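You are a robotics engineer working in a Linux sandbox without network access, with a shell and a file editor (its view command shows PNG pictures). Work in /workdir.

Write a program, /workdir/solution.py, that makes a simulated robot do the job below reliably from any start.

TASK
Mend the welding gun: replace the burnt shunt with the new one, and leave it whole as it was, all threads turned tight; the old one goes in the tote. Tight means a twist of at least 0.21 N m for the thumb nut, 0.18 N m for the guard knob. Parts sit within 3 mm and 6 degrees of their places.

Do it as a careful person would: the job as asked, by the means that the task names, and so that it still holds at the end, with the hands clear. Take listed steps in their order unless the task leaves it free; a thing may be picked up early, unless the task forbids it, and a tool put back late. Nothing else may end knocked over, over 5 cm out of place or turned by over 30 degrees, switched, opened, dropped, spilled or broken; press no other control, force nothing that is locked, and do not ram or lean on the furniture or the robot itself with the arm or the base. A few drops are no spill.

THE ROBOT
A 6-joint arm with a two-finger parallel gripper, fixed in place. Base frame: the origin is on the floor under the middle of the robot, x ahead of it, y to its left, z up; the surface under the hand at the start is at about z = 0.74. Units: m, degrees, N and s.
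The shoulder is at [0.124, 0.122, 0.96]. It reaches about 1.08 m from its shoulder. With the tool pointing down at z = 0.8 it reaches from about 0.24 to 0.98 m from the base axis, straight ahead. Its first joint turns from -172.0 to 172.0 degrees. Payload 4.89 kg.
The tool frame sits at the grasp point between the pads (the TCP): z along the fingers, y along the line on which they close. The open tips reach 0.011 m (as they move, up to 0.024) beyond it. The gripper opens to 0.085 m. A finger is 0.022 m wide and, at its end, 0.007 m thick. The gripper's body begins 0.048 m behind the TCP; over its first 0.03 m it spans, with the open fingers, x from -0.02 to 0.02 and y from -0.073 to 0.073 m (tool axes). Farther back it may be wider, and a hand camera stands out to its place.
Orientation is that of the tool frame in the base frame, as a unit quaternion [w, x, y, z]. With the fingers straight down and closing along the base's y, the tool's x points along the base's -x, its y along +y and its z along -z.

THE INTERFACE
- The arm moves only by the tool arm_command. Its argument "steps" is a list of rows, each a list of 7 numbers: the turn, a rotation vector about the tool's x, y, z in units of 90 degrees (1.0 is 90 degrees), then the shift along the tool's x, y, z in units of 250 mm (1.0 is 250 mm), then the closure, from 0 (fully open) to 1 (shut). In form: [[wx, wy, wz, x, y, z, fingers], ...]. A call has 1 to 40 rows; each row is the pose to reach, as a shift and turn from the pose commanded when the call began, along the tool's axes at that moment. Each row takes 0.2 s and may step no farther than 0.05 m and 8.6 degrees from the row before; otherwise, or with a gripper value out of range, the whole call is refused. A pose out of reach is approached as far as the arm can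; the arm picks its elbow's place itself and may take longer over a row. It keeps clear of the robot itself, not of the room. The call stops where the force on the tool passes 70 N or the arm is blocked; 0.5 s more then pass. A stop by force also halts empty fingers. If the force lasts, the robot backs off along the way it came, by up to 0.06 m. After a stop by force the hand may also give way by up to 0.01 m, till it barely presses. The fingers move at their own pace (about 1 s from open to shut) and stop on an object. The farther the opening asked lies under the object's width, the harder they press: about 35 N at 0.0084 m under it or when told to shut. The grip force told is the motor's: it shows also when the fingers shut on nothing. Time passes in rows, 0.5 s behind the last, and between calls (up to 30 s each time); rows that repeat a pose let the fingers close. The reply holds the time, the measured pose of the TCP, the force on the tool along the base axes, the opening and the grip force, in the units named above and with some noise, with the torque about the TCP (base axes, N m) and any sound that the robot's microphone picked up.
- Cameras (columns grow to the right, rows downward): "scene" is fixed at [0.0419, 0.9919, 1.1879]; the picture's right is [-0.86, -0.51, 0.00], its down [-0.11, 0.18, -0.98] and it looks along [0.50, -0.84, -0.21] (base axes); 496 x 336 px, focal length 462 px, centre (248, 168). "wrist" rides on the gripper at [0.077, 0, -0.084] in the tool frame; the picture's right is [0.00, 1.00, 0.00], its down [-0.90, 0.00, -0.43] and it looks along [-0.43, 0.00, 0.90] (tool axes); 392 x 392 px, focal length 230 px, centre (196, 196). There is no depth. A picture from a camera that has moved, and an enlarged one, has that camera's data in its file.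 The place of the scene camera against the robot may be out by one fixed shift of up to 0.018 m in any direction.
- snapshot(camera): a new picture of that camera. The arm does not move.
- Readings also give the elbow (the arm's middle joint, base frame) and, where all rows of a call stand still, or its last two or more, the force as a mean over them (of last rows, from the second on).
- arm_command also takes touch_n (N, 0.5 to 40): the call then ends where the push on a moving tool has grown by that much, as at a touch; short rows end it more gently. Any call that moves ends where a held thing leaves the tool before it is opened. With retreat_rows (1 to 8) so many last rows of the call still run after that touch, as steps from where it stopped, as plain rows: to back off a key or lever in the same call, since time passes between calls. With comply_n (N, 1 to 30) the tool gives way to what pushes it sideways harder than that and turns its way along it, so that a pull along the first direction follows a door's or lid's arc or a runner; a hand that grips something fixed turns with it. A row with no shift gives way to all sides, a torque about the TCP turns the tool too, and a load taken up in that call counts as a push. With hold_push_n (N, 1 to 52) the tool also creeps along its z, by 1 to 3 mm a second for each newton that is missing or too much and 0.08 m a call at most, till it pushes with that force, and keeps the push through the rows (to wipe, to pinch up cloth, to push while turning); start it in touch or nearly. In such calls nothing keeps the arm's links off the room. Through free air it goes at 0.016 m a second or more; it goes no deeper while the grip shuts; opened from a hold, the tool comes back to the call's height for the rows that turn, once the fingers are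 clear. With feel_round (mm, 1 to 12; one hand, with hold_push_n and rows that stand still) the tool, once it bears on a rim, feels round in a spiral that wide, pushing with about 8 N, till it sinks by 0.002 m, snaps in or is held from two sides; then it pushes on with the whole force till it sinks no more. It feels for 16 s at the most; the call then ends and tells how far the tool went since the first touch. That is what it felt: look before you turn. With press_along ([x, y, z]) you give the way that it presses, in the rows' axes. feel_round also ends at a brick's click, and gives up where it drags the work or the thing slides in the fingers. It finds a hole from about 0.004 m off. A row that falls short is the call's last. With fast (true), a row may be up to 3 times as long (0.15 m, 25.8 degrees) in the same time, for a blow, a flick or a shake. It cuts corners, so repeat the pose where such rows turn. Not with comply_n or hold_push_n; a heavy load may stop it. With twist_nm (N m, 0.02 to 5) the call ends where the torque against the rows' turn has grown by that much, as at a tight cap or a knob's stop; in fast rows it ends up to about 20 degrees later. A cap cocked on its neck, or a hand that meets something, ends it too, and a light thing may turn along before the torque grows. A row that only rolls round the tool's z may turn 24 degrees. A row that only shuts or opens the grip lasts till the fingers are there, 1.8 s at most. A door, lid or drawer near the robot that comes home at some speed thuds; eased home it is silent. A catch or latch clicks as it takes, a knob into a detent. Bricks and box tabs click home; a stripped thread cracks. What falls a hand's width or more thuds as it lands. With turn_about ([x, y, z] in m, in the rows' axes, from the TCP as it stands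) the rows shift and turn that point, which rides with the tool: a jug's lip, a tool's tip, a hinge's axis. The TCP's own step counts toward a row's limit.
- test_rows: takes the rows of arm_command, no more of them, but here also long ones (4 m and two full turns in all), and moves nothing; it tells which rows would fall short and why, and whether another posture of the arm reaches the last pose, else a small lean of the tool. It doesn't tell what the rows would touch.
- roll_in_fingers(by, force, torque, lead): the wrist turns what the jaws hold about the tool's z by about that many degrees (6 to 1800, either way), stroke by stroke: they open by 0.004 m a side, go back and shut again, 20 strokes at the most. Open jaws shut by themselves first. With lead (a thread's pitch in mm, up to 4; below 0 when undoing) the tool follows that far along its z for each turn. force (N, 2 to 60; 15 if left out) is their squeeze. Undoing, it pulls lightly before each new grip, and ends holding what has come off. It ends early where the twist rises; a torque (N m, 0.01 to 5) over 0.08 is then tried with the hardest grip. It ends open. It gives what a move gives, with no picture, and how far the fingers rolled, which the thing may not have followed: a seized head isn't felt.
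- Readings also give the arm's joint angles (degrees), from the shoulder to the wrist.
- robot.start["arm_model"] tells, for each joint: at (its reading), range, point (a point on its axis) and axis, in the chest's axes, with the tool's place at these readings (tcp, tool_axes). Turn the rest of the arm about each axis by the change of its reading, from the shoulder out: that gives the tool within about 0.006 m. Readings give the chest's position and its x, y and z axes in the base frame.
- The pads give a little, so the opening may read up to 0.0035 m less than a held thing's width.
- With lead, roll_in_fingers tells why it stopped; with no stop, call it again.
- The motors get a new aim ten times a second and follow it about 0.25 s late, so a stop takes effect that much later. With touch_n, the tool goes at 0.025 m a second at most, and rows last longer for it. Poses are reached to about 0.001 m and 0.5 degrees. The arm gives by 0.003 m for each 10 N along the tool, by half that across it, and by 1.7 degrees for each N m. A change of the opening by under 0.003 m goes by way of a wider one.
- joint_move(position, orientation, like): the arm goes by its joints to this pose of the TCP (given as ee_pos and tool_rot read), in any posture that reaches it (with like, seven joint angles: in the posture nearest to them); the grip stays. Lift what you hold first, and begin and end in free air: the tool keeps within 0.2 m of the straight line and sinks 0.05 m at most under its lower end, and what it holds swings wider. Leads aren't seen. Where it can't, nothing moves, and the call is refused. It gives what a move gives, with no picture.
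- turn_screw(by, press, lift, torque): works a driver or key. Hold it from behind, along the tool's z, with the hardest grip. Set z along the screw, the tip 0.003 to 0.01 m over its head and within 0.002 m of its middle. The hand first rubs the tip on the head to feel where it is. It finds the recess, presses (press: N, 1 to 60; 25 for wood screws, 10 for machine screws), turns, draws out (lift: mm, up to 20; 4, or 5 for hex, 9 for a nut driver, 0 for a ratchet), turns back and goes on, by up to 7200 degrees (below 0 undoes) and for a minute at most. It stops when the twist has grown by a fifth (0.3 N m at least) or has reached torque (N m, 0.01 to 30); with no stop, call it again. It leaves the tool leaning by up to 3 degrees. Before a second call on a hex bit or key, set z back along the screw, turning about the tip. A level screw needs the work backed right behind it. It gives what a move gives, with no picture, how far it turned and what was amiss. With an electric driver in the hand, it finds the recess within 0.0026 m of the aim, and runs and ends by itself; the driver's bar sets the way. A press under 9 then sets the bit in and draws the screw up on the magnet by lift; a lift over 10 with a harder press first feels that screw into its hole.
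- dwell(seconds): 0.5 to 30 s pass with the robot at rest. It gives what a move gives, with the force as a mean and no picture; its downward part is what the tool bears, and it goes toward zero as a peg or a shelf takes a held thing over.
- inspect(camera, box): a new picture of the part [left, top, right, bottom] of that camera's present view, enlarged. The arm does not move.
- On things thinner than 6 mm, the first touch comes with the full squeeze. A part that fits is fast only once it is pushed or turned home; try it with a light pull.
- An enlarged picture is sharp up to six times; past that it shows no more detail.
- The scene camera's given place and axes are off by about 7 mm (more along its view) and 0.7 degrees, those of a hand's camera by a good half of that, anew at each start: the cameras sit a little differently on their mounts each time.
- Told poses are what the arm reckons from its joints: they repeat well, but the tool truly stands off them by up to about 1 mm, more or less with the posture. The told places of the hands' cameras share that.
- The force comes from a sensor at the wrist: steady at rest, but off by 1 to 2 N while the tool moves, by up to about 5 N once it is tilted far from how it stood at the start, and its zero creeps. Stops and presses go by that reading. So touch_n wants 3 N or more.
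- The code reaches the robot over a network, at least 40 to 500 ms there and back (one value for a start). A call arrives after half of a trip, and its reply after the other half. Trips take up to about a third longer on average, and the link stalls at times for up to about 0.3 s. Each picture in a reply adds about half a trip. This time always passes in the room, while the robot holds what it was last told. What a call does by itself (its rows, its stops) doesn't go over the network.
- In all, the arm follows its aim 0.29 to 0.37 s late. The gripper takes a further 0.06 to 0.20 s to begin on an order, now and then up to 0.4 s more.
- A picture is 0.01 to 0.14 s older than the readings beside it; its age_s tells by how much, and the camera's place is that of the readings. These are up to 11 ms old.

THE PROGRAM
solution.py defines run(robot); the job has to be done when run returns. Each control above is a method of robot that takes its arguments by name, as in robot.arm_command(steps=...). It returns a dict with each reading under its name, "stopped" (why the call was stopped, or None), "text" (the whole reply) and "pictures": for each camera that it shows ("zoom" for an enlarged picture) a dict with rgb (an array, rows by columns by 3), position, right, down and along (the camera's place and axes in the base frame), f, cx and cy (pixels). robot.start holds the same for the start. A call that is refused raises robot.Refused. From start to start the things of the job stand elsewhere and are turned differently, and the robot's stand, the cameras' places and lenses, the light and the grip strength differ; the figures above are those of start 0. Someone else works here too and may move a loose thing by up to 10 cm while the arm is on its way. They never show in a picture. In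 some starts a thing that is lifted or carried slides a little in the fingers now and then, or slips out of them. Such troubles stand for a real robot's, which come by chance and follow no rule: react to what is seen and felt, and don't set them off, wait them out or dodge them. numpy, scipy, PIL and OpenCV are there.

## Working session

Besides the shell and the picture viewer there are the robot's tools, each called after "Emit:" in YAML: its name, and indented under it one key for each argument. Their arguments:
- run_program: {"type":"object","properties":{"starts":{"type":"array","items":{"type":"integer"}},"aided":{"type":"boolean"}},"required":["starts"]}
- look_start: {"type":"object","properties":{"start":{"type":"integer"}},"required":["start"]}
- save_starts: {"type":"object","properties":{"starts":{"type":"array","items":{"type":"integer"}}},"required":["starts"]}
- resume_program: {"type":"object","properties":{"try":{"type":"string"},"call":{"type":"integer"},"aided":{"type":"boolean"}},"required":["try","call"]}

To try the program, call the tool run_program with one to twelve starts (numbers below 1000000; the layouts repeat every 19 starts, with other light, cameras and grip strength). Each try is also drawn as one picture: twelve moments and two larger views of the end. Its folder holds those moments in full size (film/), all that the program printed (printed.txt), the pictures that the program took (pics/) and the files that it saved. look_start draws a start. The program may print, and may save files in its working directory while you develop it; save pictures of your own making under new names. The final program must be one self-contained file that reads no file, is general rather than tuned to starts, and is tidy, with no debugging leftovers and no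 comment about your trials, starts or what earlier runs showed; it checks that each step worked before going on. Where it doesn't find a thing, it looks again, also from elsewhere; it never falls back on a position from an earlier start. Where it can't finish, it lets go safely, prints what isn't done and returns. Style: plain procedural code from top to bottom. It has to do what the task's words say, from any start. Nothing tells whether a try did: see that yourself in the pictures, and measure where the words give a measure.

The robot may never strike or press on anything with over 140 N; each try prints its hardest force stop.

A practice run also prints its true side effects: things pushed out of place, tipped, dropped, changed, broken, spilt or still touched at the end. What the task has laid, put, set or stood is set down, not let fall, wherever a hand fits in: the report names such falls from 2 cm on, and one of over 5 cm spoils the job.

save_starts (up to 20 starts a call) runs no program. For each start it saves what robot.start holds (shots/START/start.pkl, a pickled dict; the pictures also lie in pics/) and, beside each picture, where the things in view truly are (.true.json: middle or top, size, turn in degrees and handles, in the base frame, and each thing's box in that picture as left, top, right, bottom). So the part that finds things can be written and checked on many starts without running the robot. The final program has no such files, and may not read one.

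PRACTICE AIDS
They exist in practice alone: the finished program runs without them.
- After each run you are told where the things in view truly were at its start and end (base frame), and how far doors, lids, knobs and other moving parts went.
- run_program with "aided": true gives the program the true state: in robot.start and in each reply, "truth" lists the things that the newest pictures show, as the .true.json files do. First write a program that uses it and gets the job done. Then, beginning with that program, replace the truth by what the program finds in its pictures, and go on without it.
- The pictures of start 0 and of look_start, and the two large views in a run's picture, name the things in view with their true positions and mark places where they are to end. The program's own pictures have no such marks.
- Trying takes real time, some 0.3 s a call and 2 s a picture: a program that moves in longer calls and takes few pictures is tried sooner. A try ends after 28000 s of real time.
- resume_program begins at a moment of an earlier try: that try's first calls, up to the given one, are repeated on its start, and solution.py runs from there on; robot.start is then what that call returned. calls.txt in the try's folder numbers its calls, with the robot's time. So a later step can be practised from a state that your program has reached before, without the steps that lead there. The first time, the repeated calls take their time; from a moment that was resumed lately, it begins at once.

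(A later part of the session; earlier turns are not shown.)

```bash
cd /workdir; cat dev/harness.py; cat dev/build.sh; cat dev/resume.py; cat dev/exp2.py; ls runs; nproc
```

```text
# ================= development harness (never part of the final file) =================
import pickle as _pk
_LOG = []
class _Proxy:
    def __init__(self, robot):
        self._r = robot; self.start = robot.start; self.Refused = robot.Refused; self.truth = robot.start.get("truth"); self.n = 0
    def __getattr__(self, name):
        f = getattr(self._r, name)
        def call(**kw):
            r = f(**kw); self.n += 1
            if r.get("truth"): self.truth = r["truth"]
            if "ee_pos" in r:
                o = {k: v for k, v in kw.items() if k != "steps"}
                extra = [l for l in r["text"].split("\n") if not l.startswith(("time_s", "ee_pos", "tool_rot", "force", "mean force", "wrist_t", "opening", "grip_f", "joint", "elbow", "chest"))]
                q = r["tool_rot"]; R = Rotation.from_quat([*q[1:], q[0]]).as_matrix()
                print(f"   #{self.n} t{r['time_s']:.0f} {name[:4]}{len(kw.get('steps', []))} {o or ''} p{r['ee_pos']} h{heading(R):.1f} tl{tilt(R):.1f} j7 {r['joint angles'][6]} F{r.get('mean force', r['force'])} Tz{r['wrist_torque'][2]} o{r['opening']}", " | ".join(extra).replace("the force on the tool changed by as much as was asked","TOUCH").replace("; the commanded pose now lies on the row's line, as far along as the tool got","")[:300])
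            return r
        return call
def _truth(kind, place):
    key = {id(KNOB): "knob", id(NUT): "nut", id(WASHER): "washer", id(GUARD): "shunt guard", id(NEW_SHUNT): "new shunt", id(BURNT_SHUNT): "burnt", id(TOTE): "tote"}[id(kind)]
    out = []
    for t in now.robot.truth or []:
        if key in t["name"]:
            c = np.array(t.get("centre", t.get("top")), float); c[2] = t["foot_top_z"][0] if "foot_top_z" in t else c[2] - 0.004
            out.append((norm(c - place[:3, 3]), np.round((place[:3, 3] - c) * 1e3, 1).tolist(), round(float(wrap(heading(place) - t["yaw"] - (0 if kind is TOTE else 90), 180)), 1), t.get("tilt")))
    return min(out, key=lambda o: o[0])[1:] if out else None
_refine, _candidates, _hand_view, _run, _calibrate, _measure_hold, _find = refine, candidates, hand_view, run, calibrate, measure_hold, find
def hand_view(picture, tool, opening):
    view = _hand_view(picture, tool, opening); view.index = len(_LOG)
    _LOG.append(dict(n=now.robot.n, pic=picture, tool=tool, opening=opening, error=now.camera_error, truth=now.robot.truth, fits=[], asks=[]))
    return view
def candidates(view, kind, near, radius, swing):
    c = _candidates(view, kind, near, radius, swing); now.scores.update({id(p): s for s, p in c}); now.keep += c; return c
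def refine(view, kind, place, free):
    r = _refine(view, kind, place, free); now.tried.append((now.scores[id(place)], *r)); return r
def find(view, part, near, radius, swing=90, lifts=(0.0,)):
    now.scores, now.tried, now.keep = {}, [], []
    place = _find(view, part, near, radius, swing, lifts)
    name = [k for k, v in globals().items() if v is part.kind and k.isupper()][0]
    _LOG[view.index]["asks"].append((name, near, radius, swing, lifts, place, view.camera, view.seen > 0.5))
    show = [t for t in now.tried if t[1] is place] or now.tried[:1]
    rest = max([min(1, t[0] / max(t[3], .01)) + t[2] for t in now.tried if show and apart(t[1], show[0][1]) > 0.002] + [0])
    for s, p, sup, vis in show:
        _LOG[view.index]["fits"].append((name, p))
        print(f"   @{view.index} {part.name} {'OK' if place is not None else 'NONE'} r{radius:.3f} free={len(lifts) > 1} score{s:.2f} sup{sup:.2f} vis{vis:.2f} merit{min(1, s / max(vis, .01)) + sup:.2f} next{rest:.2f} at{np.round(p[:3, 3], 4).tolist()} h{heading(p):.1f} tl{tilt(p):.1f} err{_truth(part.kind, p)}")
    if not show: print(f"   @{view.index} {part.name} NONE no candidates")
    return place
def calibrate():
    v = _calibrate(); e = now.camera_error
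    print("   CAL", np.round(e[:3, 3] * 1e3, 1), np.round(Rotation.from_matrix(e[:3, :3]).as_rotvec(degrees=True), 2), "gun", np.round(now.gun[:3, 3], 4), round(heading(now.gun), 2), _truth(GUARD, now.parts["guard"].seat))
    return v
def measure_hold(part):
    _measure_hold(part); d = now.hold @ inv(part.kind.hold)
    print("   HOLD", part.name, np.round((now.hold - part.kind.hold)[:3, 3] * 1e3, 1), np.round(Rotation.from_matrix(d[:3, :3]).as_rotvec(degrees=True), 1))
def run(robot):
    try:
        _run(_Proxy(robot))
    finally:
        _pk.dump(_LOG, open("log.pkl", "wb"))
#!/bin/sh
cd /workdir/dev
if [ "$1" = final ]; then cp main.py ../solution.py; else cat main.py harness.py > ../solution.py; fi
python -m py_compile ../solution.py && rm -rf ../__pycache__


def _setup(robot, gun, error):
    """State as after the survey, for resumed experiments."""
    robot = _Proxy(robot)
    start = robot.start
    now.robot, now.closure, now.held, now.gun, now.aside, now.bad_spots = robot, 0.0, None, None, None, []
    note(start)
    now.closure = 1 - start["opening"] / FULL_OPENING
    now.shoulder = np.array([0.124, 0.122, 0.96])
    now.lens = make_view(robot.snapshot(camera="wrist")["pictures"]["wrist"])
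    now.mount = np.eye(4)
    now.mount[:3, :3] = Rotation.from_matrix(np.column_stack([[0, 1, 0], [-0.903, 0, -0.43], [-0.43, 0, 0.903]])).as_matrix()
    now.mount = inv(now.tool) @ now.lens.told
    now.camera_error = nudge([*np.array(error[:3]) / 1000, *np.radians(error[3:])])
    now.parts = {name: Record(name=name, kind=kind, offset=offset, place=None, gap=0.0, lost=False,
                              on_gun=name not in ("new shunt", "tote")) for name, kind, offset in PARTS}
    set_gun(pose(*gun))


def _loose(name, x, y, yaw=180, z=0.7401):
    part = now.parts[name]
    part.place, part.on_gun = pose(x, y, z, yaw), False
    return part

def run(robot):
    _setup(robot, (0.6104, 0.0006, 0.7401, -0.04), [6.4, 1.4, -0.5, 0.27, -0.13, -0.3])
    for name, x, y in [("knob", 0.6107, -0.0516), ("front nut", 0.5452, 0.0005), ("rear nut", 0.6752, 0.0007)]:
        now.parts[name].place = pose(x, y, 0.8); record_stud(now.parts[name])
    _loose("new shunt", 0.739, 0.239, -66); _loose("tote", 0.664, -0.392, -84.4); _loose("guard", 0.52, 0.321)
    _loose("knob", 0.422, 0); _loose("front nut", 0.42, -0.119); _loose("rear nut", 0.421, 0.121)
    _loose("front washer", 0.4204, -0.2397)
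    fasteners = ["knob", "guard", "front nut", "rear nut", "front washer", "rear washer"]
    steps = [("take off", park, now.parts["rear washer"])]
    steps += [("lay the burnt shunt in the tote", discard, now.parts["burnt shunt"])]
    steps += [(f"fit the {name}", fit, now.parts[name]) for name in ["new shunt", *reversed(fasteners)]]
    try:
        try:
            while steps:
                persist(*steps[0][1:])
                print(f"Done: {steps.pop(0)[0]}.")
        except Setback as why:
            print("Stopped", why)
        withdraw()
    finally:
        _pk.dump(_LOG, open("log.pkl", "wb"))
002_start0
003_start0
004_start0
005_start0
006_start0
007_start0
008_start0
009_start0
010_start0
011_start0
012_start1
012_start10
012_start15
012_start17
012_start18
012_start3
012_start4
012_start5
012_start6
012_start9
013_start0
014_start0
015_start0
016_start0
017_start0
018_start0
019_start0
020_start0
021_start0
022_start0
023_start0
024_start0
025_start0
026_start0
027_start0
028_start0
2
```

```bash
cd /workdir; grep -n -i "left\|slip\|Trying" runs/0*/printed.txt | cut -c1-420 | head -40
```

```text
runs/014_start0/printed.txt:39:Trying again: the knob is not seen on the gun.
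runs/014_start0/printed.txt:45:Trying again: the knob is not seen on the gun.
runs/014_start0/printed.txt:51:Trying again: the knob is not seen on the gun.
runs/014_start0/printed.txt:57:Trying again: the knob is not seen on the gun.
runs/015_start0/printed.txt:177:Trying again: the rear nut found no level place to stand.
runs/015_start0/printed.txt:194:Trying again: the front washer slipped out of the fingers.
runs/015_start0/printed.txt:197:Trying again: the hand met something (stopped in row 21: the force on the tool changed by as much as was asked; the commanded pose now lies on the row's line, as far along as the tool got).
runs/015_start0/printed.txt:199:Trying again: the hand met something (stopped in row 3: the force on the tool changed by as much as was asked; the commanded pose now lies on the row's line, as far along as the tool got).
runs/015_start0/printed.txt:201:Trying again: the hand met something (stopped in row 3: the force on the tool changed by as much as was asked; the commanded pose now lies on the row's line, as far along as the tool got).
runs/016_start0/printed.txt:198:   #195 t478 arm_29 {'touch_n': 8} p[0.4205, -0.2399, 0.8602] h179.9 tl0.2 j7 -51.6 F[-0.3, 0.1, 0.1] Tz-0.02 o0.0 heard: thud | stopped in row 14: the held thing left the tool; the commanded pose is now the measured one
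runs/016_start0/printed.txt:200:Trying again: the front washer slipped out of the fingers.
runs/016_start0/printed.txt:225:   #220 t537 arm_11  p[0.5603, -0.2222, 0.9159] h179.9 tl0.3 j7 -38.1 F[-0.7, -1.3, 0.1] Tz-0.01 o0.0 heard: thud | stopped in row 9: the held thing left the tool; the commanded pose is now the measured one
runs/016_start0/printed.txt:227:Trying again: the rear washer slipped out of the fingers.
runs/016_start0/printed.txt:252:Trying again: the rear washer does not stay in one place.
runs/016_start0/printed.txt:273:Trying again: the rear washer does not stay in one place.
runs/016_start0/printed.txt:294:Trying again: the rear washer does not stay in one place.
runs/020_start0/printed.txt:9:Trying again: the rear washer slipped out of the fingers.
runs/020_start0/printed.txt:10:   #10 t535 arm_3  p[0.6755, 0.0002, 0.9157] h179.9 tl0.1 j7 -12.5 F[-0.8, -0.3, 1.0] Tz-0.01 o0.0 stopped in row 1: the held thing left the tool; the commanded pose is now the measured one
runs/020_start0/printed.txt:11:Trying again: the hand met something (stopped in row 1: the held thing left the tool; the commanded pose is now the measured one).
runs/020_start0/printed.txt:35:Trying again: the rear washer is nowhere to be seen.
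runs/020_start0/printed.txt:60:Trying again: the rear washer is nowhere to be seen.
runs/025_start0/printed.txt:98:   #88 t727 arm_16  p[0.4698, -0.3561, 0.7756] h180.0 tl0.2 j7 -55.3 F[-0.1, -1.0, 0.7] Tz-0.02 o0.0 stopped in row 7: the held thing left the tool; the commanded pose is now the measured one
runs/025_start0/printed.txt:100:SETBACK the rear washer slipped out of the fingers
runs/027_start0/printed.txt:61:Trying again: the tote does not stay in one place.
runs/027_start0/printed.txt:93:Trying again: the tote does not stay in one place.
runs/027_start0/printed.txt:129:Trying again: the tote does not stay in one place.
runs/027_start0/printed.txt:163:Trying again: the tote does not stay in one place.
runs/027_start0/printed.txt:203:Trying again: the hand met something (by touch).
runs/027_start0/printed.txt:207:Trying again: the hand met something (by touch).
runs/027_start0/printed.txt:211:Trying again: the hand met something (by touch).
runs/027_start0/printed.txt:215:Trying again: the hand met something (by touch).
runs/028_start0/printed.txt:91:   #86 t711 arm_9  p[0.5453, 0.0001, 0.9151] h180.0 tl0.2 j7 -15.9 F[0.96, 0.69, 0.65] Tz-0.01 o0.0237 heard: thud | stopped in row 9: the held thing left the tool; the commanded pose is now the measured one
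runs/028_start0/printed.txt:93:Trying again: the hand met something (by touch).
```

```bash
cd /workdir; grep -n "" runs/028_start0/printed.txt | cut -c1-260 | sed -n 1,330p | awk 'NR>=1' | sed -n 55,200p
```

```text
55:   #53 t642 arm_3  p[0.6098, 0.001, 0.8863] h89.6 tl2.3 j7 77.3 F[-0.62, -0.11, 0.48] Tz-0.02 o0.0609 
56:   #54 t644 arm_3  p[0.6107, 0.0006, 0.8853] h90.2 tl0.3 j7 76.0 F[-0.05, -0.1, 0.41] Tz0.0 o0.0603 
57:   @6 new shunt OK r0.006 free=True score0.70 sup0.83 vis0.91 merit1.60 next0.00 at[0.6098, 0.0003, 0.8104] h0.6 tl1.6 err([-0.2, 0.3, 0.4], 0.6, 0)
58:Done: fit the new shunt.
59:   #56 t646 arm_3  p[0.6104, 0.0007, 0.9144] h90.2 tl0.3 j7 76.0 F[-0.62, -0.2, 0.54] Tz-0.02 o0.0609 
60:   #57 t647 arm_1  p[0.6104, 0.0007, 0.9144] h90.2 tl0.3 j7 76.0 F[-0.39, -0.32, 0.36] Tz-0.01 o0.0489 
61:   #58 t650 arm_14  p[0.5186, -0.2989, 0.9143] h179.4 tl0.4 j7 -46.6 F[-0.16, -0.59, 0.49] Tz0.0 o0.0489 
62:   #59 t657 arm_29 {'touch_n': 8} p[0.5213, -0.3002, 0.7822] h179.4 tl0.3 j7 -46.7 F[-0.12, -0.3, 0.86] Tz0.02 o0.0483 
63:   @7 rear washer OK r0.012 free=False score0.88 sup0.96 vis1.00 merit1.85 next0.73 at[0.5196, -0.2986, 0.7401] h179.7 tl0.0 err([0.6, 0.4, 0.1], 16.7, 0)
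64:   #61 t659 arm_3  p[0.5194, -0.2988, 0.7823] h179.9 tl0.3 j7 -47.2 F[-0.13, -0.4, 0.8] Tz0.02 o0.0489 
65:   #62 t662 arm_11 {'touch_n': 4} p[0.519, -0.2986, 0.7651] h179.9 tl0.4 j7 -47.1 F[0.12, -0.63, 0.65] Tz0.02 o0.0483 
66:   #63 t664 arm_1  p[0.519, -0.2986, 0.7652] h179.9 tl0.4 j7 -47.1 F[0.12, -0.51, 0.78] Tz0.03 o0.0297 
67:   #64 t666 arm_6  p[0.5196, -0.2979, 0.9147] h179.9 tl0.4 j7 -47.0 F[-0.65, 0.04, 0.25] Tz-0.01 o0.0297 
68:   #65 t669 arm_11  p[0.6756, 0.0005, 0.9152] h179.9 tl0.1 j7 -12.5 F[-0.04, -0.05, 0.12] Tz0.0 o0.0297 
69:   #66 t671 arm_10 {'touch_n': 8} p[0.6755, 0.0003, 0.8767] h179.9 tl0.1 j7 -12.5 F[-0.19, -0.14, 0.31] Tz0.01 o0.0297 
70:   @8 rear washer OK r0.012 free=True score0.79 sup1.00 vis0.79 merit2.00 next0.00 at[0.6769, 0.0011, 0.8509] h179.9 tl0.5 err([0.9, 1.1, -0.1], 16.9, 0)
71:   HOLD rear washer [-1.1  0.7  0.8] [ 0.3 -0.4 -0. ]
72:   #68 t673 arm_3  p[0.6738, -0.0007, 0.8696] h179.9 tl0.5 j7 -12.5 F[-0.29, -0.51, 0.1] Tz0.01 o0.0297 
73:   #69 t677 arm_19 {'touch_n': 4} p[0.6741, 0.0001, 0.8412] h179.9 tl0.7 j7 -12.5 F[0.3, -0.8, 0.7] Tz0.01 o0.0297 stopped in row 17: TOUCH
74:   #70 t679 arm_4  p[0.6741, 0.0001, 0.8412] h179.9 tl0.7 j7 -12.5 F[-0.06, -0.76, 0.82] Tz0.01 o0.0297 
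75:   #71 t680 arm_1  p[0.6741, 0.0001, 0.8412] h179.9 tl0.7 j7 -12.5 F[0.03, -0.76, 0.73] Tz0.01 o0.048 
76:   #72 t682 arm_3  p[0.6741, 0.0003, 0.8588] h179.9 tl0.7 j7 -12.5 F[-0.41, -0.66, 0.42] Tz-0.03 o0.048 
77:   #73 t683 arm_3  p[0.6748, 0.0007, 0.8577] h179.9 tl0.2 j7 -12.4 F[-0.04, -0.76, 0.63] Tz-0.01 o0.048 
78:   @9 rear washer OK r0.006 free=True score0.82 sup0.97 vis1.00 merit1.79 next1.36 at[0.6752, 0.0012, 0.8156] h180.0 tl0.2 err([1.2, 1.2, -0.4], 17.0, 0)
79:Done: fit the rear washer.
80:   #75 t685 arm_4  p[0.6748, 0.0008, 0.9146] h179.9 tl0.2 j7 -12.4 F[-0.39, -0.55, 0.61] Tz-0.01 o0.048 
81:   #76 t688 arm_11  p[0.4216, -0.2409, 0.914] h179.9 tl0.2 j7 -51.6 F[-0.46, -0.88, 0.36] Tz0.0 o0.048 
82:   #77 t694 arm_29 {'touch_n': 8} p[0.4205, -0.2395, 0.7827] h-179.5 tl0.2 j7 -52.1 F[0.04, -0.69, 0.56] Tz0.03 o0.048 
83:   @10 front washer OK r0.012 free=False score0.83 sup0.91 vis1.00 merit1.74 next0.74 at[0.4201, -0.2389, 0.7401] h180.0 tl0.0 err([0.1, 1.1, 0.1], -4.0, 0)
84:   #79 t696 arm_3  p[0.4202, -0.2389, 0.7819] h179.9 tl0.4 j7 -51.3 F[0.01, -0.49, 0.8] Tz0.0 o0.048 
85:   #80 t699 arm_11 {'touch_n': 4} p[0.4198, -0.2395, 0.7654] h179.9 tl0.2 j7 -51.6 F[0.35, -0.47, 0.59] Tz0.02 o0.048 
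86:   #81 t701 arm_1  p[0.4198, -0.2395, 0.7655] h179.9 tl0.2 j7 -51.6 F[0.32, -0.35, 0.72] Tz0.02 o0.0309 
87:   #82 t703 arm_1  p[0.4199, -0.2395, 0.7655] h179.9 tl0.2 j7 -51.6 F[0.26, -0.41, 0.69] Tz0.02 o0.048 
88:   #83 t704 arm_2  p[0.4199, -0.2395, 0.7655] h-164.8 tl0.2 j7 -67.0 F[0.0, -0.2, 0.7] Tz0.01 o0.048 
89:   #84 t706 arm_1  p[0.4199, -0.2394, 0.7655] h-164.8 tl0.2 j7 -66.9 F[0.02, -0.33, 0.65] Tz0.0 o0.0303 
90:   #85 t708 arm_6  p[0.4193, -0.2382, 0.9155] h-164.8 tl0.2 j7 -66.9 F[-0.37, 0.18, 0.3] Tz-0.01 o0.0303 
91:   #86 t711 arm_9  p[0.5453, 0.0001, 0.9151] h180.0 tl0.2 j7 -15.9 F[0.96, 0.69, 0.65] Tz-0.01 o0.0237 heard: thud | stopped in row 9: the held thing left the tool; the commanded pose is now the measured one
92:   #87 t713 arm_4  p[0.5453, 0.0001, 0.9151] h180.0 tl0.2 j7 -15.9 F[0.5, -0.83, 0.64] Tz0.0 o0.0237 
93:Trying again: the hand met something (by touch).
94:   #88 t716 arm_9  p[0.4201, -0.2391, 0.9155] h180.0 tl0.2 j7 -51.5 F[-0.23, -0.86, 0.62] Tz-0.01 o0.0237 
95:   #89 t722 arm_29 {'touch_n': 8} p[0.4203, -0.2392, 0.784] h180.0 tl0.2 j7 -51.5 F[0.13, -0.54, 0.79] Tz0.03 o0.0237 
96:   #90 t726 arm_16 {'touch_n': 4} p[0.4201, -0.2389, 0.7641] h-180.0 tl0.3 j7 -51.6 F[0.3, -0.3, 1.4] Tz0.0 o0.0237 stopped in row 13: TOUCH
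97:   #91 t727 arm_4  p[0.4201, -0.239, 0.7641] h-180.0 tl0.3 j7 -51.6 F[0.29, -0.45, 1.36] Tz0.01 o0.0237 
98:   #92 t728 arm_1  p[0.4201, -0.239, 0.7641] h-180.0 tl0.3 j7 -51.6 F[0.18, -0.53, 1.06] Tz0.0 o0.0483 
99:   #93 t730 arm_6  p[0.4198, -0.2388, 0.9143] h-180.0 tl0.3 j7 -51.6 F[-0.15, -0.07, 0.96] Tz-0.02 o0.0483 
100:   #94 t737 arm_29 {'touch_n': 8} p[0.4201, -0.2389, 0.7818] h180.0 tl0.4 j7 -51.8 F[0.39, -0.4, 0.81] Tz0.02 o0.0483 
101:   @11 front washer NONE no candidates
102:   #96 t739 arm_7  p[0.4202, -0.2395, 0.9506] h-180.0 tl0.2 j7 -51.6 F[0.1, -0.25, 0.7] Tz-0.02 o0.0483 
103:   @12 front washer OK r0.252 free=False score0.88 sup0.96 vis1.00 merit1.84 next1.08 at[0.4685, -0.0801, 0.7401] h-180.0 tl0.0 err([0.5, 0.9, 0.1], 21.0, 0)
104:   #98 t742 arm_7  p[0.4689, -0.0804, 0.9508] h-180.0 tl0.2 j7 -29.8 F[0.12, -0.2, 0.57] Tz-0.01 o0.0483 
105:   #99 t750 arm_36 {'touch_n': 8} p[0.4695, -0.0807, 0.7823] h-180.0 tl0.2 j7 -29.9 F[0.33, -0.39, 0.6] Tz0.0 o0.0483 
106:   @13 front washer OK r0.012 free=False score0.90 sup1.00 vis1.00 merit1.90 next0.73 at[0.4689, -0.0798, 0.7401] h-180.0 tl0.0 err([0.9, 1.2, 0.1], 21.0, 0)
107:   #101 t752 arm_3  p[0.4687, -0.0795, 0.7826] h-180.0 tl0.2 j7 -29.8 F[0.15, -0.33, 0.6] Tz-0.01 o0.0483 
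108:   #102 t755 arm_11 {'touch_n': 4} p[0.4684, -0.0797, 0.7646] h-180.0 tl0.5 j7 -29.6 F[0.04, -0.61, 0.9] Tz0.02 o0.0483 
109:   #103 t756 arm_1  p[0.4684, -0.0797, 0.7648] h-180.0 tl0.4 j7 -29.6 F[-0.09, -0.54, 1.2] Tz0.02 o0.03 
110:   #104 t758 arm_6  p[0.4683, -0.0805, 0.9149] h-180.0 tl0.4 j7 -29.8 F[-0.33, -0.18, 0.19] Tz-0.01 o0.0297 
111:   #105 t760 arm_5  p[0.5457, 0.0006, 0.915] h179.9 tl0.3 j7 -16.0 F[0.66, 0.09, -0.12] Tz-0.01 o0.0297 
112:   #106 t763 arm_10 {'touch_n': 8} p[0.5445, -0.0002, 0.8774] h179.9 tl0.3 j7 -16.1 F[0.04, -0.51, 0.24] Tz0.01 o0.0297 
113:   @14 front washer OK r0.012 free=True score0.78 sup0.99 vis0.78 merit1.99 next0.00 at[0.5454, 0.0008, 0.8522] h179.9 tl0.7 err([1.4, 0.8, -0.8], 19.9, 0)
114:   HOLD front washer [-0.5  0.8  0.2] [-0.5 -0.3  0. ]
115:   #108 t764 arm_3  p[0.5447, -0.0001, 0.868] h179.9 tl0.7 j7 -15.6 F[-0.07, -0.25, 0.26] Tz0.01 o0.0297 
116:   #109 t768 arm_18 {'touch_n': 4} p[0.5452, 0.0, 0.8408] h179.9 tl0.7 j7 -15.6 F[0.1, -0.8, 1.2] Tz-0.01 o0.0297 stopped in row 16: TOUCH
117:   #110 t770 arm_4  p[0.5452, 0.0, 0.8408] h179.9 tl0.7 j7 -15.6 F[0.1, -0.84, 0.94] Tz0.0 o0.0297 
118:   #111 t772 arm_1  p[0.5453, 0.0, 0.8408] h179.9 tl0.7 j7 -15.6 F[0.11, -0.87, 0.8] Tz0.0 o0.048 
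119:   #112 t773 arm_3  p[0.5453, -0.0002, 0.858] h179.9 tl0.7 j7 -15.6 F[0.03, -0.7, 0.31] Tz-0.02 o0.048 
120:   #113 t774 arm_3  p[0.5444, 0.001, 0.8578] h179.9 tl0.3 j7 -15.9 F[0.4, -0.53, 0.57] Tz-0.02 o0.048 
121:   @15 front washer OK r0.006 free=True score0.86 sup0.92 vis1.00 merit1.78 next1.36 at[0.5455, 0.0005, 0.8157] h180.0 tl0.2 err([0.5, 0.5, -0.3], 20.0, 0)
122:Done: fit the front washer.
123:   #115 t776 arm_4  p[0.5447, 0.0003, 0.9147] h179.9 tl0.3 j7 -16.0 F[-0.09, -0.43, 0.64] Tz-0.02 o0.048 
124:   #116 t778 arm_7  p[0.421, 0.121, 0.9146] h-179.5 tl0.2 j7 -2.6 F[-0.24, -0.19, 0.58] Tz0.0 o0.048 
125:   #117 t784 arm_27 {'touch_n': 8} p[0.4212, 0.1206, 0.7908] h179.9 tl0.3 j7 -2.1 F[0.26, -0.34, 1.06] Tz0.0 o0.048 
126:   @16 rear nut OK r0.012 free=False score0.97 sup0.98 vis1.00 merit1.96 next0.00 at[0.4212, 0.1218, 0.7401] h180.0 tl0.0 err([0.2, 0.8, 0.1], 77.0, 0)
127:   #119 t786 arm_3  p[0.4206, 0.1217, 0.7907] h179.9 tl0.4 j7 -1.7 F[-0.03, -0.66, 0.83] Tz-0.01 o0.048 
128:   #120 t790 arm_15 {'touch_n': 4} p[0.4209, 0.1218, 0.7664] h179.9 tl0.3 j7 -2.0 F[0.18, -0.41, 0.65] Tz0.01 o0.048 
129:   #121 t792 arm_1  p[0.4208, 0.1218, 0.7665] h179.9 tl0.3 j7 -2.0 F[0.02, -0.46, 0.92] Tz0.01 o0.0297 
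130:   #122 t793 arm_1  p[0.4208, 0.1218, 0.7665] h179.9 tl0.3 j7 -2.0 F[0.19, -0.46, 0.82] Tz0.01 o0.0468 
131:   #123 t794 arm_2  p[0.4208, 0.1218, 0.7665] h-164.8 tl0.3 j7 -17.2 F[0.3, -0.6, 0.9] Tz0.0 o0.0468 
132:   #124 t796 arm_1  p[0.4208, 0.1219, 0.7665] h-164.9 tl0.3 j7 -17.2 F[0.17, -0.54, 0.83] Tz0.01 o0.0288 
133:   #125 t798 arm_6  p[0.4211, 0.122, 0.9164] h-164.9 tl0.3 j7 -17.2 F[-0.7, -0.48, 0.18] Tz-0.03 o0.0288 
134:   #126 t800 arm_10  p[0.6755, -0.0, 0.9159] h179.8 tl0.2 j7 -12.3 F[0.47, -0.27, -0.16] Tz0.0 o0.0288 
135:   #127 t803 arm_10 {'touch_n': 8} p[0.6751, 0.001, 0.879] h179.8 tl0.3 j7 -12.3 F[0.08, -0.28, 0.13] Tz0.0 o0.0288 
136:   @17 rear nut OK r0.012 free=True score0.79 sup1.00 vis0.76 merit2.00 next0.00 at[0.6754, 0.0015, 0.8525] h179.8 tl1.3 err([0.4, 0.5, 0.5], -88.2, 1)
137:   HOLD rear nut [-0.2  0.6  0. ] [0.6 0.9 0.1]
138:   #129 t805 arm_3  p[0.6745, 0.0003, 0.8692] h-179.7 tl1.5 j7 -13.4 F[0.2, -0.33, 0.0] Tz0.0 o0.0288 
139:   #130 t807 arm_9 {'touch_n': 4} p[0.6747, -0.0006, 0.8599] h179.9 tl1.3 j7 -13.0 F[-0.2, 0.0, 0.8] Tz0.04 o0.0288 stopped in row 7: TOUCH
140:   #131 t808 arm_4  p[0.6747, -0.0006, 0.8599] h179.9 tl1.3 j7 -13.0 F[-0.09, 0.04, 0.72] Tz0.03 o0.0288 
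141:   #132 t813 arm_20 {'hold_push_n': 5} p[0.6748, 0.0003, 0.8555] h-43.1 tl1.3 j7 -149.3 F[-5.6, -3.26, 4.17] Tz-0.1 o0.0291 
142:   #133 t818 arm_22 {'hold_push_n': 5} p[0.6756, -0.0006, 0.8547] h159.6 tl1.3 j7 7.5 F[4.23, -1.07, 4.56] Tz0.0 o0.0291 
143:   #134 t823 arm_20 {'hold_push_n': 5} p[0.6743, -0.0001, 0.8542] h17.8 tl1.3 j7 150.1 F[6.02, -6.12, 3.75] Tz0.03 o0.0291 
144:   #135 t825 arm_11 {'touch_n': 6} p[0.6742, -0.0002, 0.8542] h17.9 tl1.2 j7 149.9 F[1.6, -4.1, 0.8] Tz-0.03 o0.0291 stopped in row 4: TOUCH
145:   #136 t826 arm_4  p[0.6742, -0.0002, 0.8542] h17.7 tl1.3 j7 150.2 F[5.58, -4.25, 0.01] Tz0.03 o0.0291 
146:   #137 t828 arm_3  p[0.6742, -0.0001, 0.8542] h17.7 tl1.1 j7 150.2 F[6.23, -4.41, -0.28] Tz0.03 o0.0291 
147:   #138 t830 arm_1  p[0.6742, -0.0002, 0.8542] h17.8 tl1.3 j7 150.1 F[0.02, -0.21, 0.36] Tz0.0 o0.0468 
148:   #139 t834 arm_14  p[0.6729, 0.0017, 0.8598] h-54.4 tl1.1 j7 -137.6 F[0.2, 0.1, 0.3] Tz-0.02 o0.0468 
149:   #140 t835 arm_3  p[0.6757, 0.0005, 0.8597] h-54.5 tl0.4 j7 -138.1 F[0.08, 0.12, 0.38] Tz-0.01 o0.0468 
150:   #141 t836 arm_1  p[0.6748, 0.0003, 0.86] h-54.4 tl0.4 j7 -138.1 F[-1.59, -0.89, 0.75] Tz0.01 o0.0291 
151:   #142 t840 arm_14 {'twist_nm': 0.3} p[0.6748, -0.0003, 0.8589] h17.2 tl0.3 j7 150.1 F[-1.1, -3.7, 0.4] Tz0.03 o0.0291 
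152:   #143 t841 arm_1  p[0.6751, 0.0011, 0.8586] h17.6 tl0.3 j7 149.9 F[-0.45, -0.89, 0.44] Tz0.01 o0.0471 
153:   #144 t845 arm_14  p[0.6752, 0.0009, 0.8589] h-54.6 tl0.1 j7 -137.8 F[-0.1, -0.6, 0.5] Tz-0.01 o0.0471 
154:   #145 t846 arm_1  p[0.6748, 0.0006, 0.8595] h-54.6 tl0.3 j7 -137.8 F[-1.63, -1.21, 0.89] Tz0.0 o0.0291 
155:   #146 t850 arm_14 {'twist_nm': 0.3} p[0.6749, -0.0003, 0.8583] h17.6 tl0.2 j7 149.7 F[-0.6, -3.9, -0.1] Tz0.03 o0.0288 
156:   #147 t852 arm_1  p[0.6749, -0.0004, 0.8583] h17.4 tl0.3 j7 149.9 F[0.04, -0.2, 0.23] Tz0.0 o0.0468 
157:   #148 t855 arm_14  p[0.6752, 0.0011, 0.8584] h-54.3 tl0.1 j7 -138.3 F[0.1, -0.2, 0.1] Tz-0.01 o0.0468 
158:   #149 t857 arm_1  p[0.6744, 0.0006, 0.8584] h-54.3 tl0.3 j7 -138.3 F[-1.22, -1.15, 0.66] Tz0.01 o0.0288 
159:   #150 t860 arm_14 {'twist_nm': 0.3} p[0.6741, -0.0006, 0.8575] h17.2 tl0.3 j7 150.2 F[-1.8, -3.0, 0.5] Tz0.02 o0.0288 
160:   #151 t862 arm_1  p[0.6745, 0.0008, 0.8575] h17.2 tl0.3 j7 150.4 F[-0.44, -1.05, 0.65] Tz-0.01 o0.0468 
161:   #152 t865 arm_14  p[0.6748, 0.0007, 0.857] h-54.5 tl0.3 j7 -137.9 F[-0.1, -0.1, 0.2] Tz0.0 o0.0468 
162:   #153 t867 arm_1  p[0.6746, 0.0006, 0.857] h-54.6 tl0.4 j7 -137.8 F[-0.53, -0.4, 0.53] Tz0.0 o0.0288 
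163:   #154 t871 arm_14 {'twist_nm': 0.3} p[0.6744, -0.0005, 0.8558] h17.5 tl0.3 j7 150.0 F[-1.5, -2.7, 0.4] Tz0.01 o0.0288 
164:   #155 t872 arm_1  p[0.6745, 0.0008, 0.8559] h17.5 tl0.3 j7 150.2 F[-0.54, -0.56, 0.27] Tz0.0 o0.0468 
165:   #156 t876 arm_14  p[0.6746, 0.0008, 0.8558] h-54.5 tl0.3 j7 -137.9 F[-0.2, -0.2, 0.6] Tz0.0 o0.0468 
166:   #157 t877 arm_1  p[0.6744, 0.0006, 0.8559] h-54.5 tl0.4 j7 -137.9 F[-0.5, -0.53, 0.69] Tz0.01 o0.0288 
167:   #158 t881 arm_14 {'twist_nm': 0.3} p[0.6743, -0.0004, 0.8547] h17.6 tl0.3 j7 149.9 F[-1.1, -3.0, 0.3] Tz0.02 o0.0288 
168:   #159 t882 arm_1  p[0.6752, 0.0012, 0.8545] h17.5 tl0.3 j7 150.1 F[0.0, -0.76, 0.43] Tz-0.01 o0.0468 
169:   #160 t886 arm_14  p[0.6751, 0.0014, 0.8546] h-54.4 tl0.4 j7 -137.9 F[-0.2, -0.3, 0.6] Tz-0.01 o0.0468 
170:   #161 t887 arm_1  p[0.6744, 0.0009, 0.8546] h-54.5 tl0.4 j7 -137.9 F[-1.61, -1.1, 0.67] Tz0.01 o0.0285 
171:   #162 t891 arm_14 {'twist_nm': 0.3} p[0.6742, -0.0004, 0.8534] h17.4 tl0.1 j7 150.0 F[-1.0, -3.4, 0.9] Tz0.02 o0.0285 
172:   #163 t892 arm_1  p[0.6746, 0.0007, 0.8535] h17.9 tl0.1 j7 149.6 F[-0.43, -0.7, 0.49] Tz-0.01 o0.0468 
173:   #164 t895 arm_8  p[0.6747, 0.0006, 0.8536] h161.7 tl0.3 j7 5.8 F[-0.1, 0.1, 0.2] Tz0.0 o0.0468 
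174:   #165 t921 roll0 {'by': 720, 'force': 20, 'torque': 0.42, 'lead': 1.25} p[0.6748, -0.0002, 0.8521] h175.8 tl0.3 j7 -8.4 F[0.06, 0.01, 0.17] Tz-0.01 o0.0435 fingers rolled: 151.0 | strokes: 4 | stopped: the twist at the wrist rose to the torque asked for
175:   #166 t923 arm_1  p[0.6748, -0.0002, 0.8521] h175.8 tl0.3 j7 -8.4 F[0.05, 0.04, 0.24] Tz0.0 o0.0468 
176:   #167 t924 arm_2  p[0.675, -0.0002, 0.8533] h175.8 tl0.3 j7 -8.4 F[0.2, 0.0, 0.2] Tz-0.02 o0.0468 
177:   #168 t925 arm_3  p[0.6752, 0.001, 0.8531] h175.8 tl0.3 j7 -8.3 F[-0.08, -0.11, 0.3] Tz-0.01 o0.0468 
178:   #169 t938 roll0 {'by': 720, 'force': 20, 'torque': 0.42, 'lead': 1.25} p[0.675, -0.0003, 0.8523] h174.7 tl0.1 j7 -7.3 F[-0.18, 0.06, 0.04] Tz-0.01 o0.0435 fingers rolled: 0.0 | strokes: 2 | stopped: the twist at the wrist rose to the torque asked for
179:   #170 t940 arm_1  p[0.675, -0.0003, 0.8523] h174.7 tl0.1 j7 -7.3 F[-0.26, -0.06, 0.07] Tz-0.01 o0.0468 
180:   #171 t941 arm_3  p[0.6749, -0.0, 0.8762] h174.7 tl0.1 j7 -7.3 F[-0.26, -0.07, 0.57] Tz-0.03 o0.0468 
181:   #172 t942 arm_3  p[0.6757, 0.0003, 0.8758] h179.8 tl0.1 j7 -12.3 F[-0.23, 0.05, 0.25] Tz-0.01 o0.0468 
182:   @18 rear nut OK r0.006 free=True score0.91 sup1.00 vis1.00 merit1.91 next0.00 at[0.6762, 0.0005, 0.8245] h180.0 tl0.3 err([1.2, 0.5, -1.5], -50.0, 0)
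183:Done: fit the rear nut.
184:   #174 t944 arm_3  p[0.6753, 0.0005, 0.915] h179.8 tl0.1 j7 -12.3 F[-0.4, 0.33, 0.74] Tz-0.03 o0.0468 
185:   #175 t947 arm_10  p[0.4204, -0.1195, 0.9132] h-179.5 tl0.3 j7 -39.5 F[-0.58, -0.3, 0.28] Tz-0.02 o0.0468 
186:   #176 t953 arm_27 {'touch_n': 8} p[0.4203, -0.1199, 0.7905] h179.8 tl0.2 j7 -39.0 F[0.43, -0.15, 0.68] Tz0.0 o0.0468 
187:   @19 front nut NONE no candidates
188:   #178 t955 arm_6  p[0.4199, -0.1187, 0.9497] h179.8 tl0.3 j7 -38.6 F[-0.38, 0.16, 0.71] Tz-0.02 o0.0468 
189:   @20 front nut OK r0.252 free=False score0.97 sup1.00 vis1.00 merit1.97 next1.04 at[0.3864, -0.1573, 0.7401] h180.0 tl0.0 err([0.4, 0.7, 0.1], 74.0, 0)
190:   #180 t957 arm_4  p[0.3866, -0.1579, 0.9499] h179.9 tl0.2 j7 -47.5 F[-0.06, -0.35, 0.34] Tz-0.01 o0.0468 
191:   #181 t965 arm_34 {'touch_n': 8} p[0.3864, -0.1574, 0.79] h179.9 tl0.2 j7 -47.4 F[0.25, -0.15, 0.56] Tz0.01 o0.0468 
192:   @21 front nut OK r0.012 free=False score0.98 sup0.99 vis1.00 merit1.97 next0.00 at[0.3865, -0.1576, 0.7401] h180.0 tl0.0 err([0.5, 0.4, 0.1], 74.0, 0)
193:   #183 t967 arm_3  p[0.3865, -0.1574, 0.7901] h-179.7 tl0.3 j7 -47.6 F[0.4, -0.16, 0.71] Tz0.0 o0.0468 
194:   #184 t970 arm_14 {'touch_n': 4} p[0.3865, -0.1582, 0.7666] h180.0 tl0.1 j7 -47.5 F[0.27, -0.39, 0.58] Tz0.01 o0.0468 
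195:   #185 t972 arm_1  p[0.3864, -0.1582, 0.7667] h180.0 tl0.1 j7 -47.5 F[0.22, -0.21, 0.74] Tz0.01 o0.03 
196:   #186 t973 arm_1  p[0.3864, -0.1582, 0.7667] h180.0 tl0.1 j7 -47.5 F[0.3, -0.19, 0.61] Tz0.01 o0.0468 
197:   #187 t974 arm_2  p[0.3865, -0.1582, 0.7667] h-165.1 tl0.1 j7 -62.5 F[0.3, 0.1, 1.2] Tz-0.01 o0.0468 
198:   #188 t976 arm_1  p[0.3864, -0.1582, 0.7667] h-165.1 tl0.1 j7 -62.4 F[0.2, 0.11, 0.91] Tz0.0 o0.0288 
199:   #189 t978 arm_6  p[0.3865, -0.1582, 0.9169] h-165.1 tl0.1 j7 -62.4 F[-0.18, 0.6, 0.22] Tz-0.01 o0.0285 
200:   #190 t980 arm_8  p[0.5442, 0.0014, 0.916] h179.9 tl0.3 j7 -15.7 F[0.79, 0.41, -0.19] Tz0.0 o0.0285 
```

```bash
cd /workdir; for r in 020 021 022 023 024 025 026; do echo == $r; grep -v "^   #" runs/${r}_start0/printed.txt | cut -c1-200 | head -30; done; cat dev/exp4.py
```

```text
== 020
   @0 rear washer OK r0.012 free=False score0.84 sup0.96 vis1.00 merit1.80 next1.05 at[0.6756, 0.0007, 0.8161] h180.0 tl0.0 err([0.6, 0.7, 0.1], -0.0, 0)
Trying again: the rear washer slipped out of the fingers.
Trying again: the hand met something (stopped in row 1: the held thing left the tool; the commanded pose is now the measured one).
   @1 rear washer NONE r0.252 free=False score0.58 sup0.29 vis1.00 merit0.87 next1.01 at[0.6893, 0.0489, 0.7401] h179.9 tl0.0 err([18.3, 11.9, -69.9], -3.1, 180)
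   @2 rear washer NONE r0.384 free=False score0.80 sup0.33 vis1.00 merit1.14 next0.97 at[0.6878, 0.0445, 0.7401] h179.9 tl0.0 err([16.8, 7.5, -69.9], -3.1, 180)
   @3 rear washer NONE r0.360 free=False score0.84 sup0.33 vis1.00 merit1.18 next1.07 at[0.7151, 0.0106, 0.7401] h179.9 tl0.0 err([44.1, -26.4, -69.9], -3.1, 180)
   @4 rear washer NONE r0.360 free=False score0.82 sup0.42 vis1.00 merit1.23 next1.14 at[0.7158, 0.0793, 0.7401] h179.9 tl0.0 err([44.8, 42.3, -69.9], -3.1, 180)
   @5 rear washer NONE r0.384 free=False score0.64 sup0.43 vis0.78 merit1.25 next1.08 at[0.6651, 0.0874, 0.7401] h179.9 tl0.0 err([-5.9, 50.4, -69.9], -3.1, 180)
   @6 rear washer NONE r0.384 free=False score0.70 sup0.33 vis1.00 merit1.03 next1.29 at[0.6653, 0.0017, 0.7401] h179.9 tl0.0 err([-5.7, -35.3, -69.9], -3.1, 180)
   @7 rear washer NONE r0.360 free=False score0.62 sup0.54 vis1.00 merit1.16 next0.00 at[0.5187, -0.1916, 0.7401] h179.9 tl0.0 err([98.7, 48.4, 0.1], -4.1, 0)
Trying again: the rear washer is nowhere to be seen.
   @8 rear washer NONE r0.252 free=False score0.59 sup0.26 vis1.00 merit0.85 next0.99 at[0.6891, 0.048, 0.7401] h179.9 tl0.0 err([18.1, 11.0, -69.9], -3.1, 180)
   @9 rear washer NONE r0.384 free=False score0.79 sup0.33 vis1.00 merit1.13 next1.04 at[0.6876, 0.045, 0.7401] h179.9 tl0.0 err([16.6, 8.0, -69.9], -3.1, 180)
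   @10 rear washer NONE r0.360 free=False score0.85 sup0.33 vis1.00 merit1.18 next1.21 at[0.7152, 0.0104, 0.7401] h179.9 tl0.0 err([44.2, -26.6, -69.9], -3.1, 180)
   @11 rear washer NONE r0.360 free=False score0.83 sup0.40 vis1.00 merit1.22 next1.04 at[0.7158, 0.0793, 0.7401] h179.9 tl0.0 err([44.8, 42.3, -69.9], -3.1, 180)
   @12 rear washer NONE r0.384 free=False score0.68 sup0.34 vis0.85 merit1.14 next1.28 at[0.6685, 0.0851, 0.7401] h179.9 tl0.0 err([-2.5, 48.1, -69.9], -3.1, 180)
   @13 rear washer NONE r0.384 free=False score0.69 sup0.33 vis1.00 merit1.03 next1.29 at[0.6648, 0.0011, 0.7401] h179.9 tl0.0 err([-6.2, -35.9, -69.9], -3.1, 180)
   @14 rear washer NONE r0.360 free=False score0.62 sup0.63 vis1.00 merit1.25 next0.00 at[0.5178, -0.1914, 0.7401] h179.9 tl0.0 err([97.8, 48.6, 0.1], -4.1, 0)
Trying again: the rear washer is nowhere to be seen.
   @15 rear washer NONE r0.252 free=False score0.58 sup0.24 vis1.00 merit0.82 next0.97 at[0.6894, 0.0491, 0.7401] h179.9 tl0.0 err([18.4, 12.1, -69.9], -3.1, 180)
   @16 rear washer NONE r0.384 free=False score0.80 sup0.33 vis1.00 merit1.14 next1.02 at[0.6873, 0.0449, 0.7401] h179.9 tl0.0 err([16.3, 7.9, -69.9], -3.1, 180)
   @17 rear washer NONE r0.360 free=False score0.85 sup0.33 vis1.00 merit1.19 next1.11 at[0.715, 0.0107, 0.7401] h179.9 tl0.0 err([44.0, -26.3, -69.9], -3.1, 180)
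   @18 rear washer NONE r0.360 free=False score0.85 sup0.33 vis1.00 merit1.19 next1.15 at[0.7151, 0.079, 0.7401] h179.9 tl0.0 err([44.1, 42.0, -69.9], -3.1, 180)
   @19 rear washer NONE r0.384 free=False score0.70 sup0.42 vis0.80 merit1.29 next1.20 at[0.6649, 0.0877, 0.7401] h179.9 tl0.0 err([-6.1, 50.7, -69.9], -3.1, 180)
   @20 rear washer NONE r0.384 free=False score0.70 sup0.33 vis1.00 merit1.04 next1.21 at[0.6654, 0.0018, 0.7401] h179.9 tl0.0 err([-5.6, -35.2, -69.9], -3.1, 180)
   @21 rear washer NONE r0.360 free=False score0.61 sup0.61 vis1.00 merit1.22 next0.00 at[0.5177, -0.1916, 0.7401] h179.9 tl0.0 err([97.7, 48.4, 0.1], -4.1, 0)
Stopped the rear washer is nowhere to be seen
== 021
   @0 rear washer OK r0.012 free=False score0.84 sup0.95 vis1.00 merit1.79 next1.04 at[0.6754, 0.0009, 0.8161] h180.0 tl0.0 errNone
KEPT
== 022
   @0 rear washer OK r0.012 free=False score0.84 sup0.96 vis1.00 merit1.80 next1.05 at[0.6756, 0.0007, 0.8161] h180.0 tl0.0 errNone
KEPT
== 023
   @0 rear washer OK r0.012 free=False score0.86 sup0.96 vis1.00 merit1.83 next1.04 at[0.6755, 0.0009, 0.8161] h180.0 tl0.0 errNone
KEPT
== 024
   @0 rear washer OK r0.012 free=False score0.86 sup0.96 vis1.00 merit1.83 next1.04 at[0.6755, 0.0009, 0.8161] h180.0 tl0.0 errNone
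KEPT
== 025
   @0 rear washer OK r0.012 free=False score0.84 sup0.96 vis1.00 merit1.80 next1.05 at[0.6756, 0.0007, 0.8161] h180.0 tl0.0 err([0.6, 0.7, 0.1], -0.0, 0)
=== trial 0
   @1 rear washer OK r0.012 free=False score0.85 sup0.93 vis1.00 merit1.78 next0.73 at[0.47, -0.3286, 0.7401] h0.0 tl0.0 err([1.0, 0.4, 0.1], 0.0, 0)
KEPT
=== trial 1
   @2 rear washer OK r0.012 free=False score0.86 sup0.92 vis1.00 merit1.77 next1.00 at[0.4702, -0.3293, 0.7401] h0.0 tl0.0 err([0.2, 0.7, 0.1], 0.0, 0)
KEPT
=== trial 2
   @3 rear washer OK r0.012 free=False score0.87 sup0.93 vis1.00 merit1.79 next0.75 at[0.4704, -0.3292, 0.7401] h0.0 tl0.0 err([0.4, 0.8, 0.1], 0.0, 0)
KEPT
=== trial 3
   @4 rear washer OK r0.012 free=False score0.87 sup0.93 vis1.00 merit1.79 next1.00 at[0.4699, -0.3298, 0.7401] h0.0 tl0.0 err([-0.1, 0.2, 0.1], 0.0, 0)
KEPT
=== trial 4
   @5 rear washer OK r0.012 free=False score0.85 sup0.87 vis1.00 merit1.72 next0.72 at[0.4697, -0.3293, 0.7401] h0.0 tl0.0 err([0.7, 0.7, 0.1], 0.0, 0)
KEPT
=== trial 5
   @6 rear washer OK r0.012 free=False score0.86 sup0.91 vis1.00 merit1.77 next0.70 at[0.4698, -0.3296, 0.7401] h0.0 tl0.0 err([-0.2, 0.4, 0.1], 0.0, 0)
SETBACK the rear washer slipped out of the fingers
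   @7 rear washer OK r0.050 free=False score0.77 sup0.98 vis0.88 merit1.86 next0.89 at[0.47, -0.3334, 0.7401] h0.0 tl0.0 err([0.0, 0.6, 0.1], 2.0, 0)
=== trial 6
   @8 rear washer OK r0.012 free=False score0.86 sup0.96 vis1.00 merit1.82 next0.73 at[0.4704, -0.3335, 0.7401] h0.0 tl0.0 err([0.4, 0.5, 0.1], 2.0, 0)
KEPT
=== trial 7
   @9 rear washer OK r0.012 free=False score0.86 sup0.93 vis1.00 merit1.79 next0.72 at[0.4701, -0.3296, 0.7401] h0.0 tl0.0 err([0.1, 0.4, 0.1], 2.0, 0)
KEPT
== 026
   @0 rear washer OK r0.012 free=False score0.84 sup0.96 vis1.00 merit1.80 next1.05 at[0.6756, 0.0007, 0.8161] h180.0 tl0.0 err([0.6, 0.7, 0.1], -0.0, 0)
Done: take off.
   @1 burnt shunt OK r0.012 free=False score0.64 sup0.73 vis0.91 merit1.43 next0.00 at[0.6106, -0.0001, 0.8101] h180.0 tl0.0 err([0.6, -0.1, 0.1], -0.0, 0)
Traceback (most recent call last):
  File "solution.py", line 1096, in run
    persist(*steps[0][1:])
    ~~~~~~~^^^^^^^^^^^^^^^
  File "solution.py", line 954, in persist
    return action(*arguments)
  File "solution.py", line 837, in discard
    place = look_closely(tote, tote.place, 0.12)
  File "solution.py", line 547, in look_closely
    return find(view, part, near, radius, 20, lifts)
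  File "solution.py", line 1042, in find
    print(f"   @{view.index} {part.name} {'OK' if place is not None else 'NONE'} r{radius:.3f} free={len(lifts) > 1} score{s:.2f} sup{sup:.2f} vis{vis:.2f} merit{min(1, s / max(vis, .01)) + sup:.2f} n
                                                                                                                                                                                                        
  File "solution.py", line 1023, in _truth
    return min(out)[1:] if out else None
           ~~~^^^^^
TypeError: '<' not supported between instances of 'int' and 'NoneType'

def run(robot):
    _setup(robot, (0.6104, 0.0006, 0.7401, -0.04), [6.4, 1.4, -0.5, 0.27, -0.13, -0.3])
    _loose("new shunt", 0.739, 0.239, -66); _loose("tote", 0.664, -0.392, -84.4); _loose("guard", 0.52, 0.321)
    _loose("knob", 0.422, 0); _loose("front nut", 0.42, -0.119); _loose("rear nut", 0.421, 0.121)
    _loose("front washer", 0.4204, -0.2397)
    w = now.parts["rear washer"]
    grasp = approach(w)
    lower(grasp)
    set_opening(0.026)
    take_hold(w)
    comes_free(w)
    rise()
    go(pointing_down(0.47, -0.33, now.tool[2, 3], 180))
    go(raised(now.tool, -0.13), step=0.005, touch_n=8)
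    lower(raised(now.tool, -0.03))
    release()
    for k in range(8):
        print("=== trial", k)
        try:
            go(pointing_down(*w.place[:2, 3], 0.7401 + 0.0425, 180))
            place = look_closely(w, pose(*w.place[:2, 3], 0.7401), 0.012)
            w.place = place
            go(pointing_down(*place[:2, 3], 0.7401 + 0.0425, 180))
            lower(pointing_down(*place[:2, 3], 0.7401 + 0.0255, 180))
            set_opening(0.0)
            take_hold(w)
            go(raised(now.tool, 0.010), step=0.002)
            for _ in range(2):
                for y in (-0.40, -0.33):
                    go(pointing_down(0.47, y, now.tool[2, 3], 180), step=0.005)
            lower(raised(now.tool, -0.02))
            release()
            print("KEPT")
        except Setback as why:
            print("SETBACK", why)
            set_opening(0.048)
            command([[0] * 6] * 2)
            move(raised(now.tool, 0.02))
            w.lost = False
            p = look_closely(w, pose(*now.tool[:2, 3], 0.7401), 0.05)
            if p is None: return
            w.place = p
```

```bash
cd /workdir; ls runs/028_start0 runs/028_start0/film; python - <<'E'
import json
t=json.load(open('/workdir/shots/0/pics/000_wrist.true.json')) if False else None
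import glob
print(glob.glob('/workdir/shots/0/**/*',recursive=True))
E
```

```text
runs/028_start0:
calls.txt
film
film.png
log.pkl
pics
printed.txt
solution.py

runs/028_start0/film:
00_514s.png
01_574s.png
02_605s.png
03_673s.png
04_750s.png
05_790s.png
06_881s.png
07_938s.png
08_1042s.png
09_1168s.png
10_1230s.png
11_1343s.png
['/workdir/shots/0/start.pkl', '/workdir/shots/0/pics', '/workdir/shots/0/pics/000_wrist.true.json', '/workdir/shots/0/pics/000_scene.png', '/workdir/shots/0/pics/000_wrist.json', '/workdir/shots/0/pics/000_scene.json', '/workdir/shots/0/pics/000_scene.true.json', '/workdir/shots/0/pics/000_wrist.png']
```

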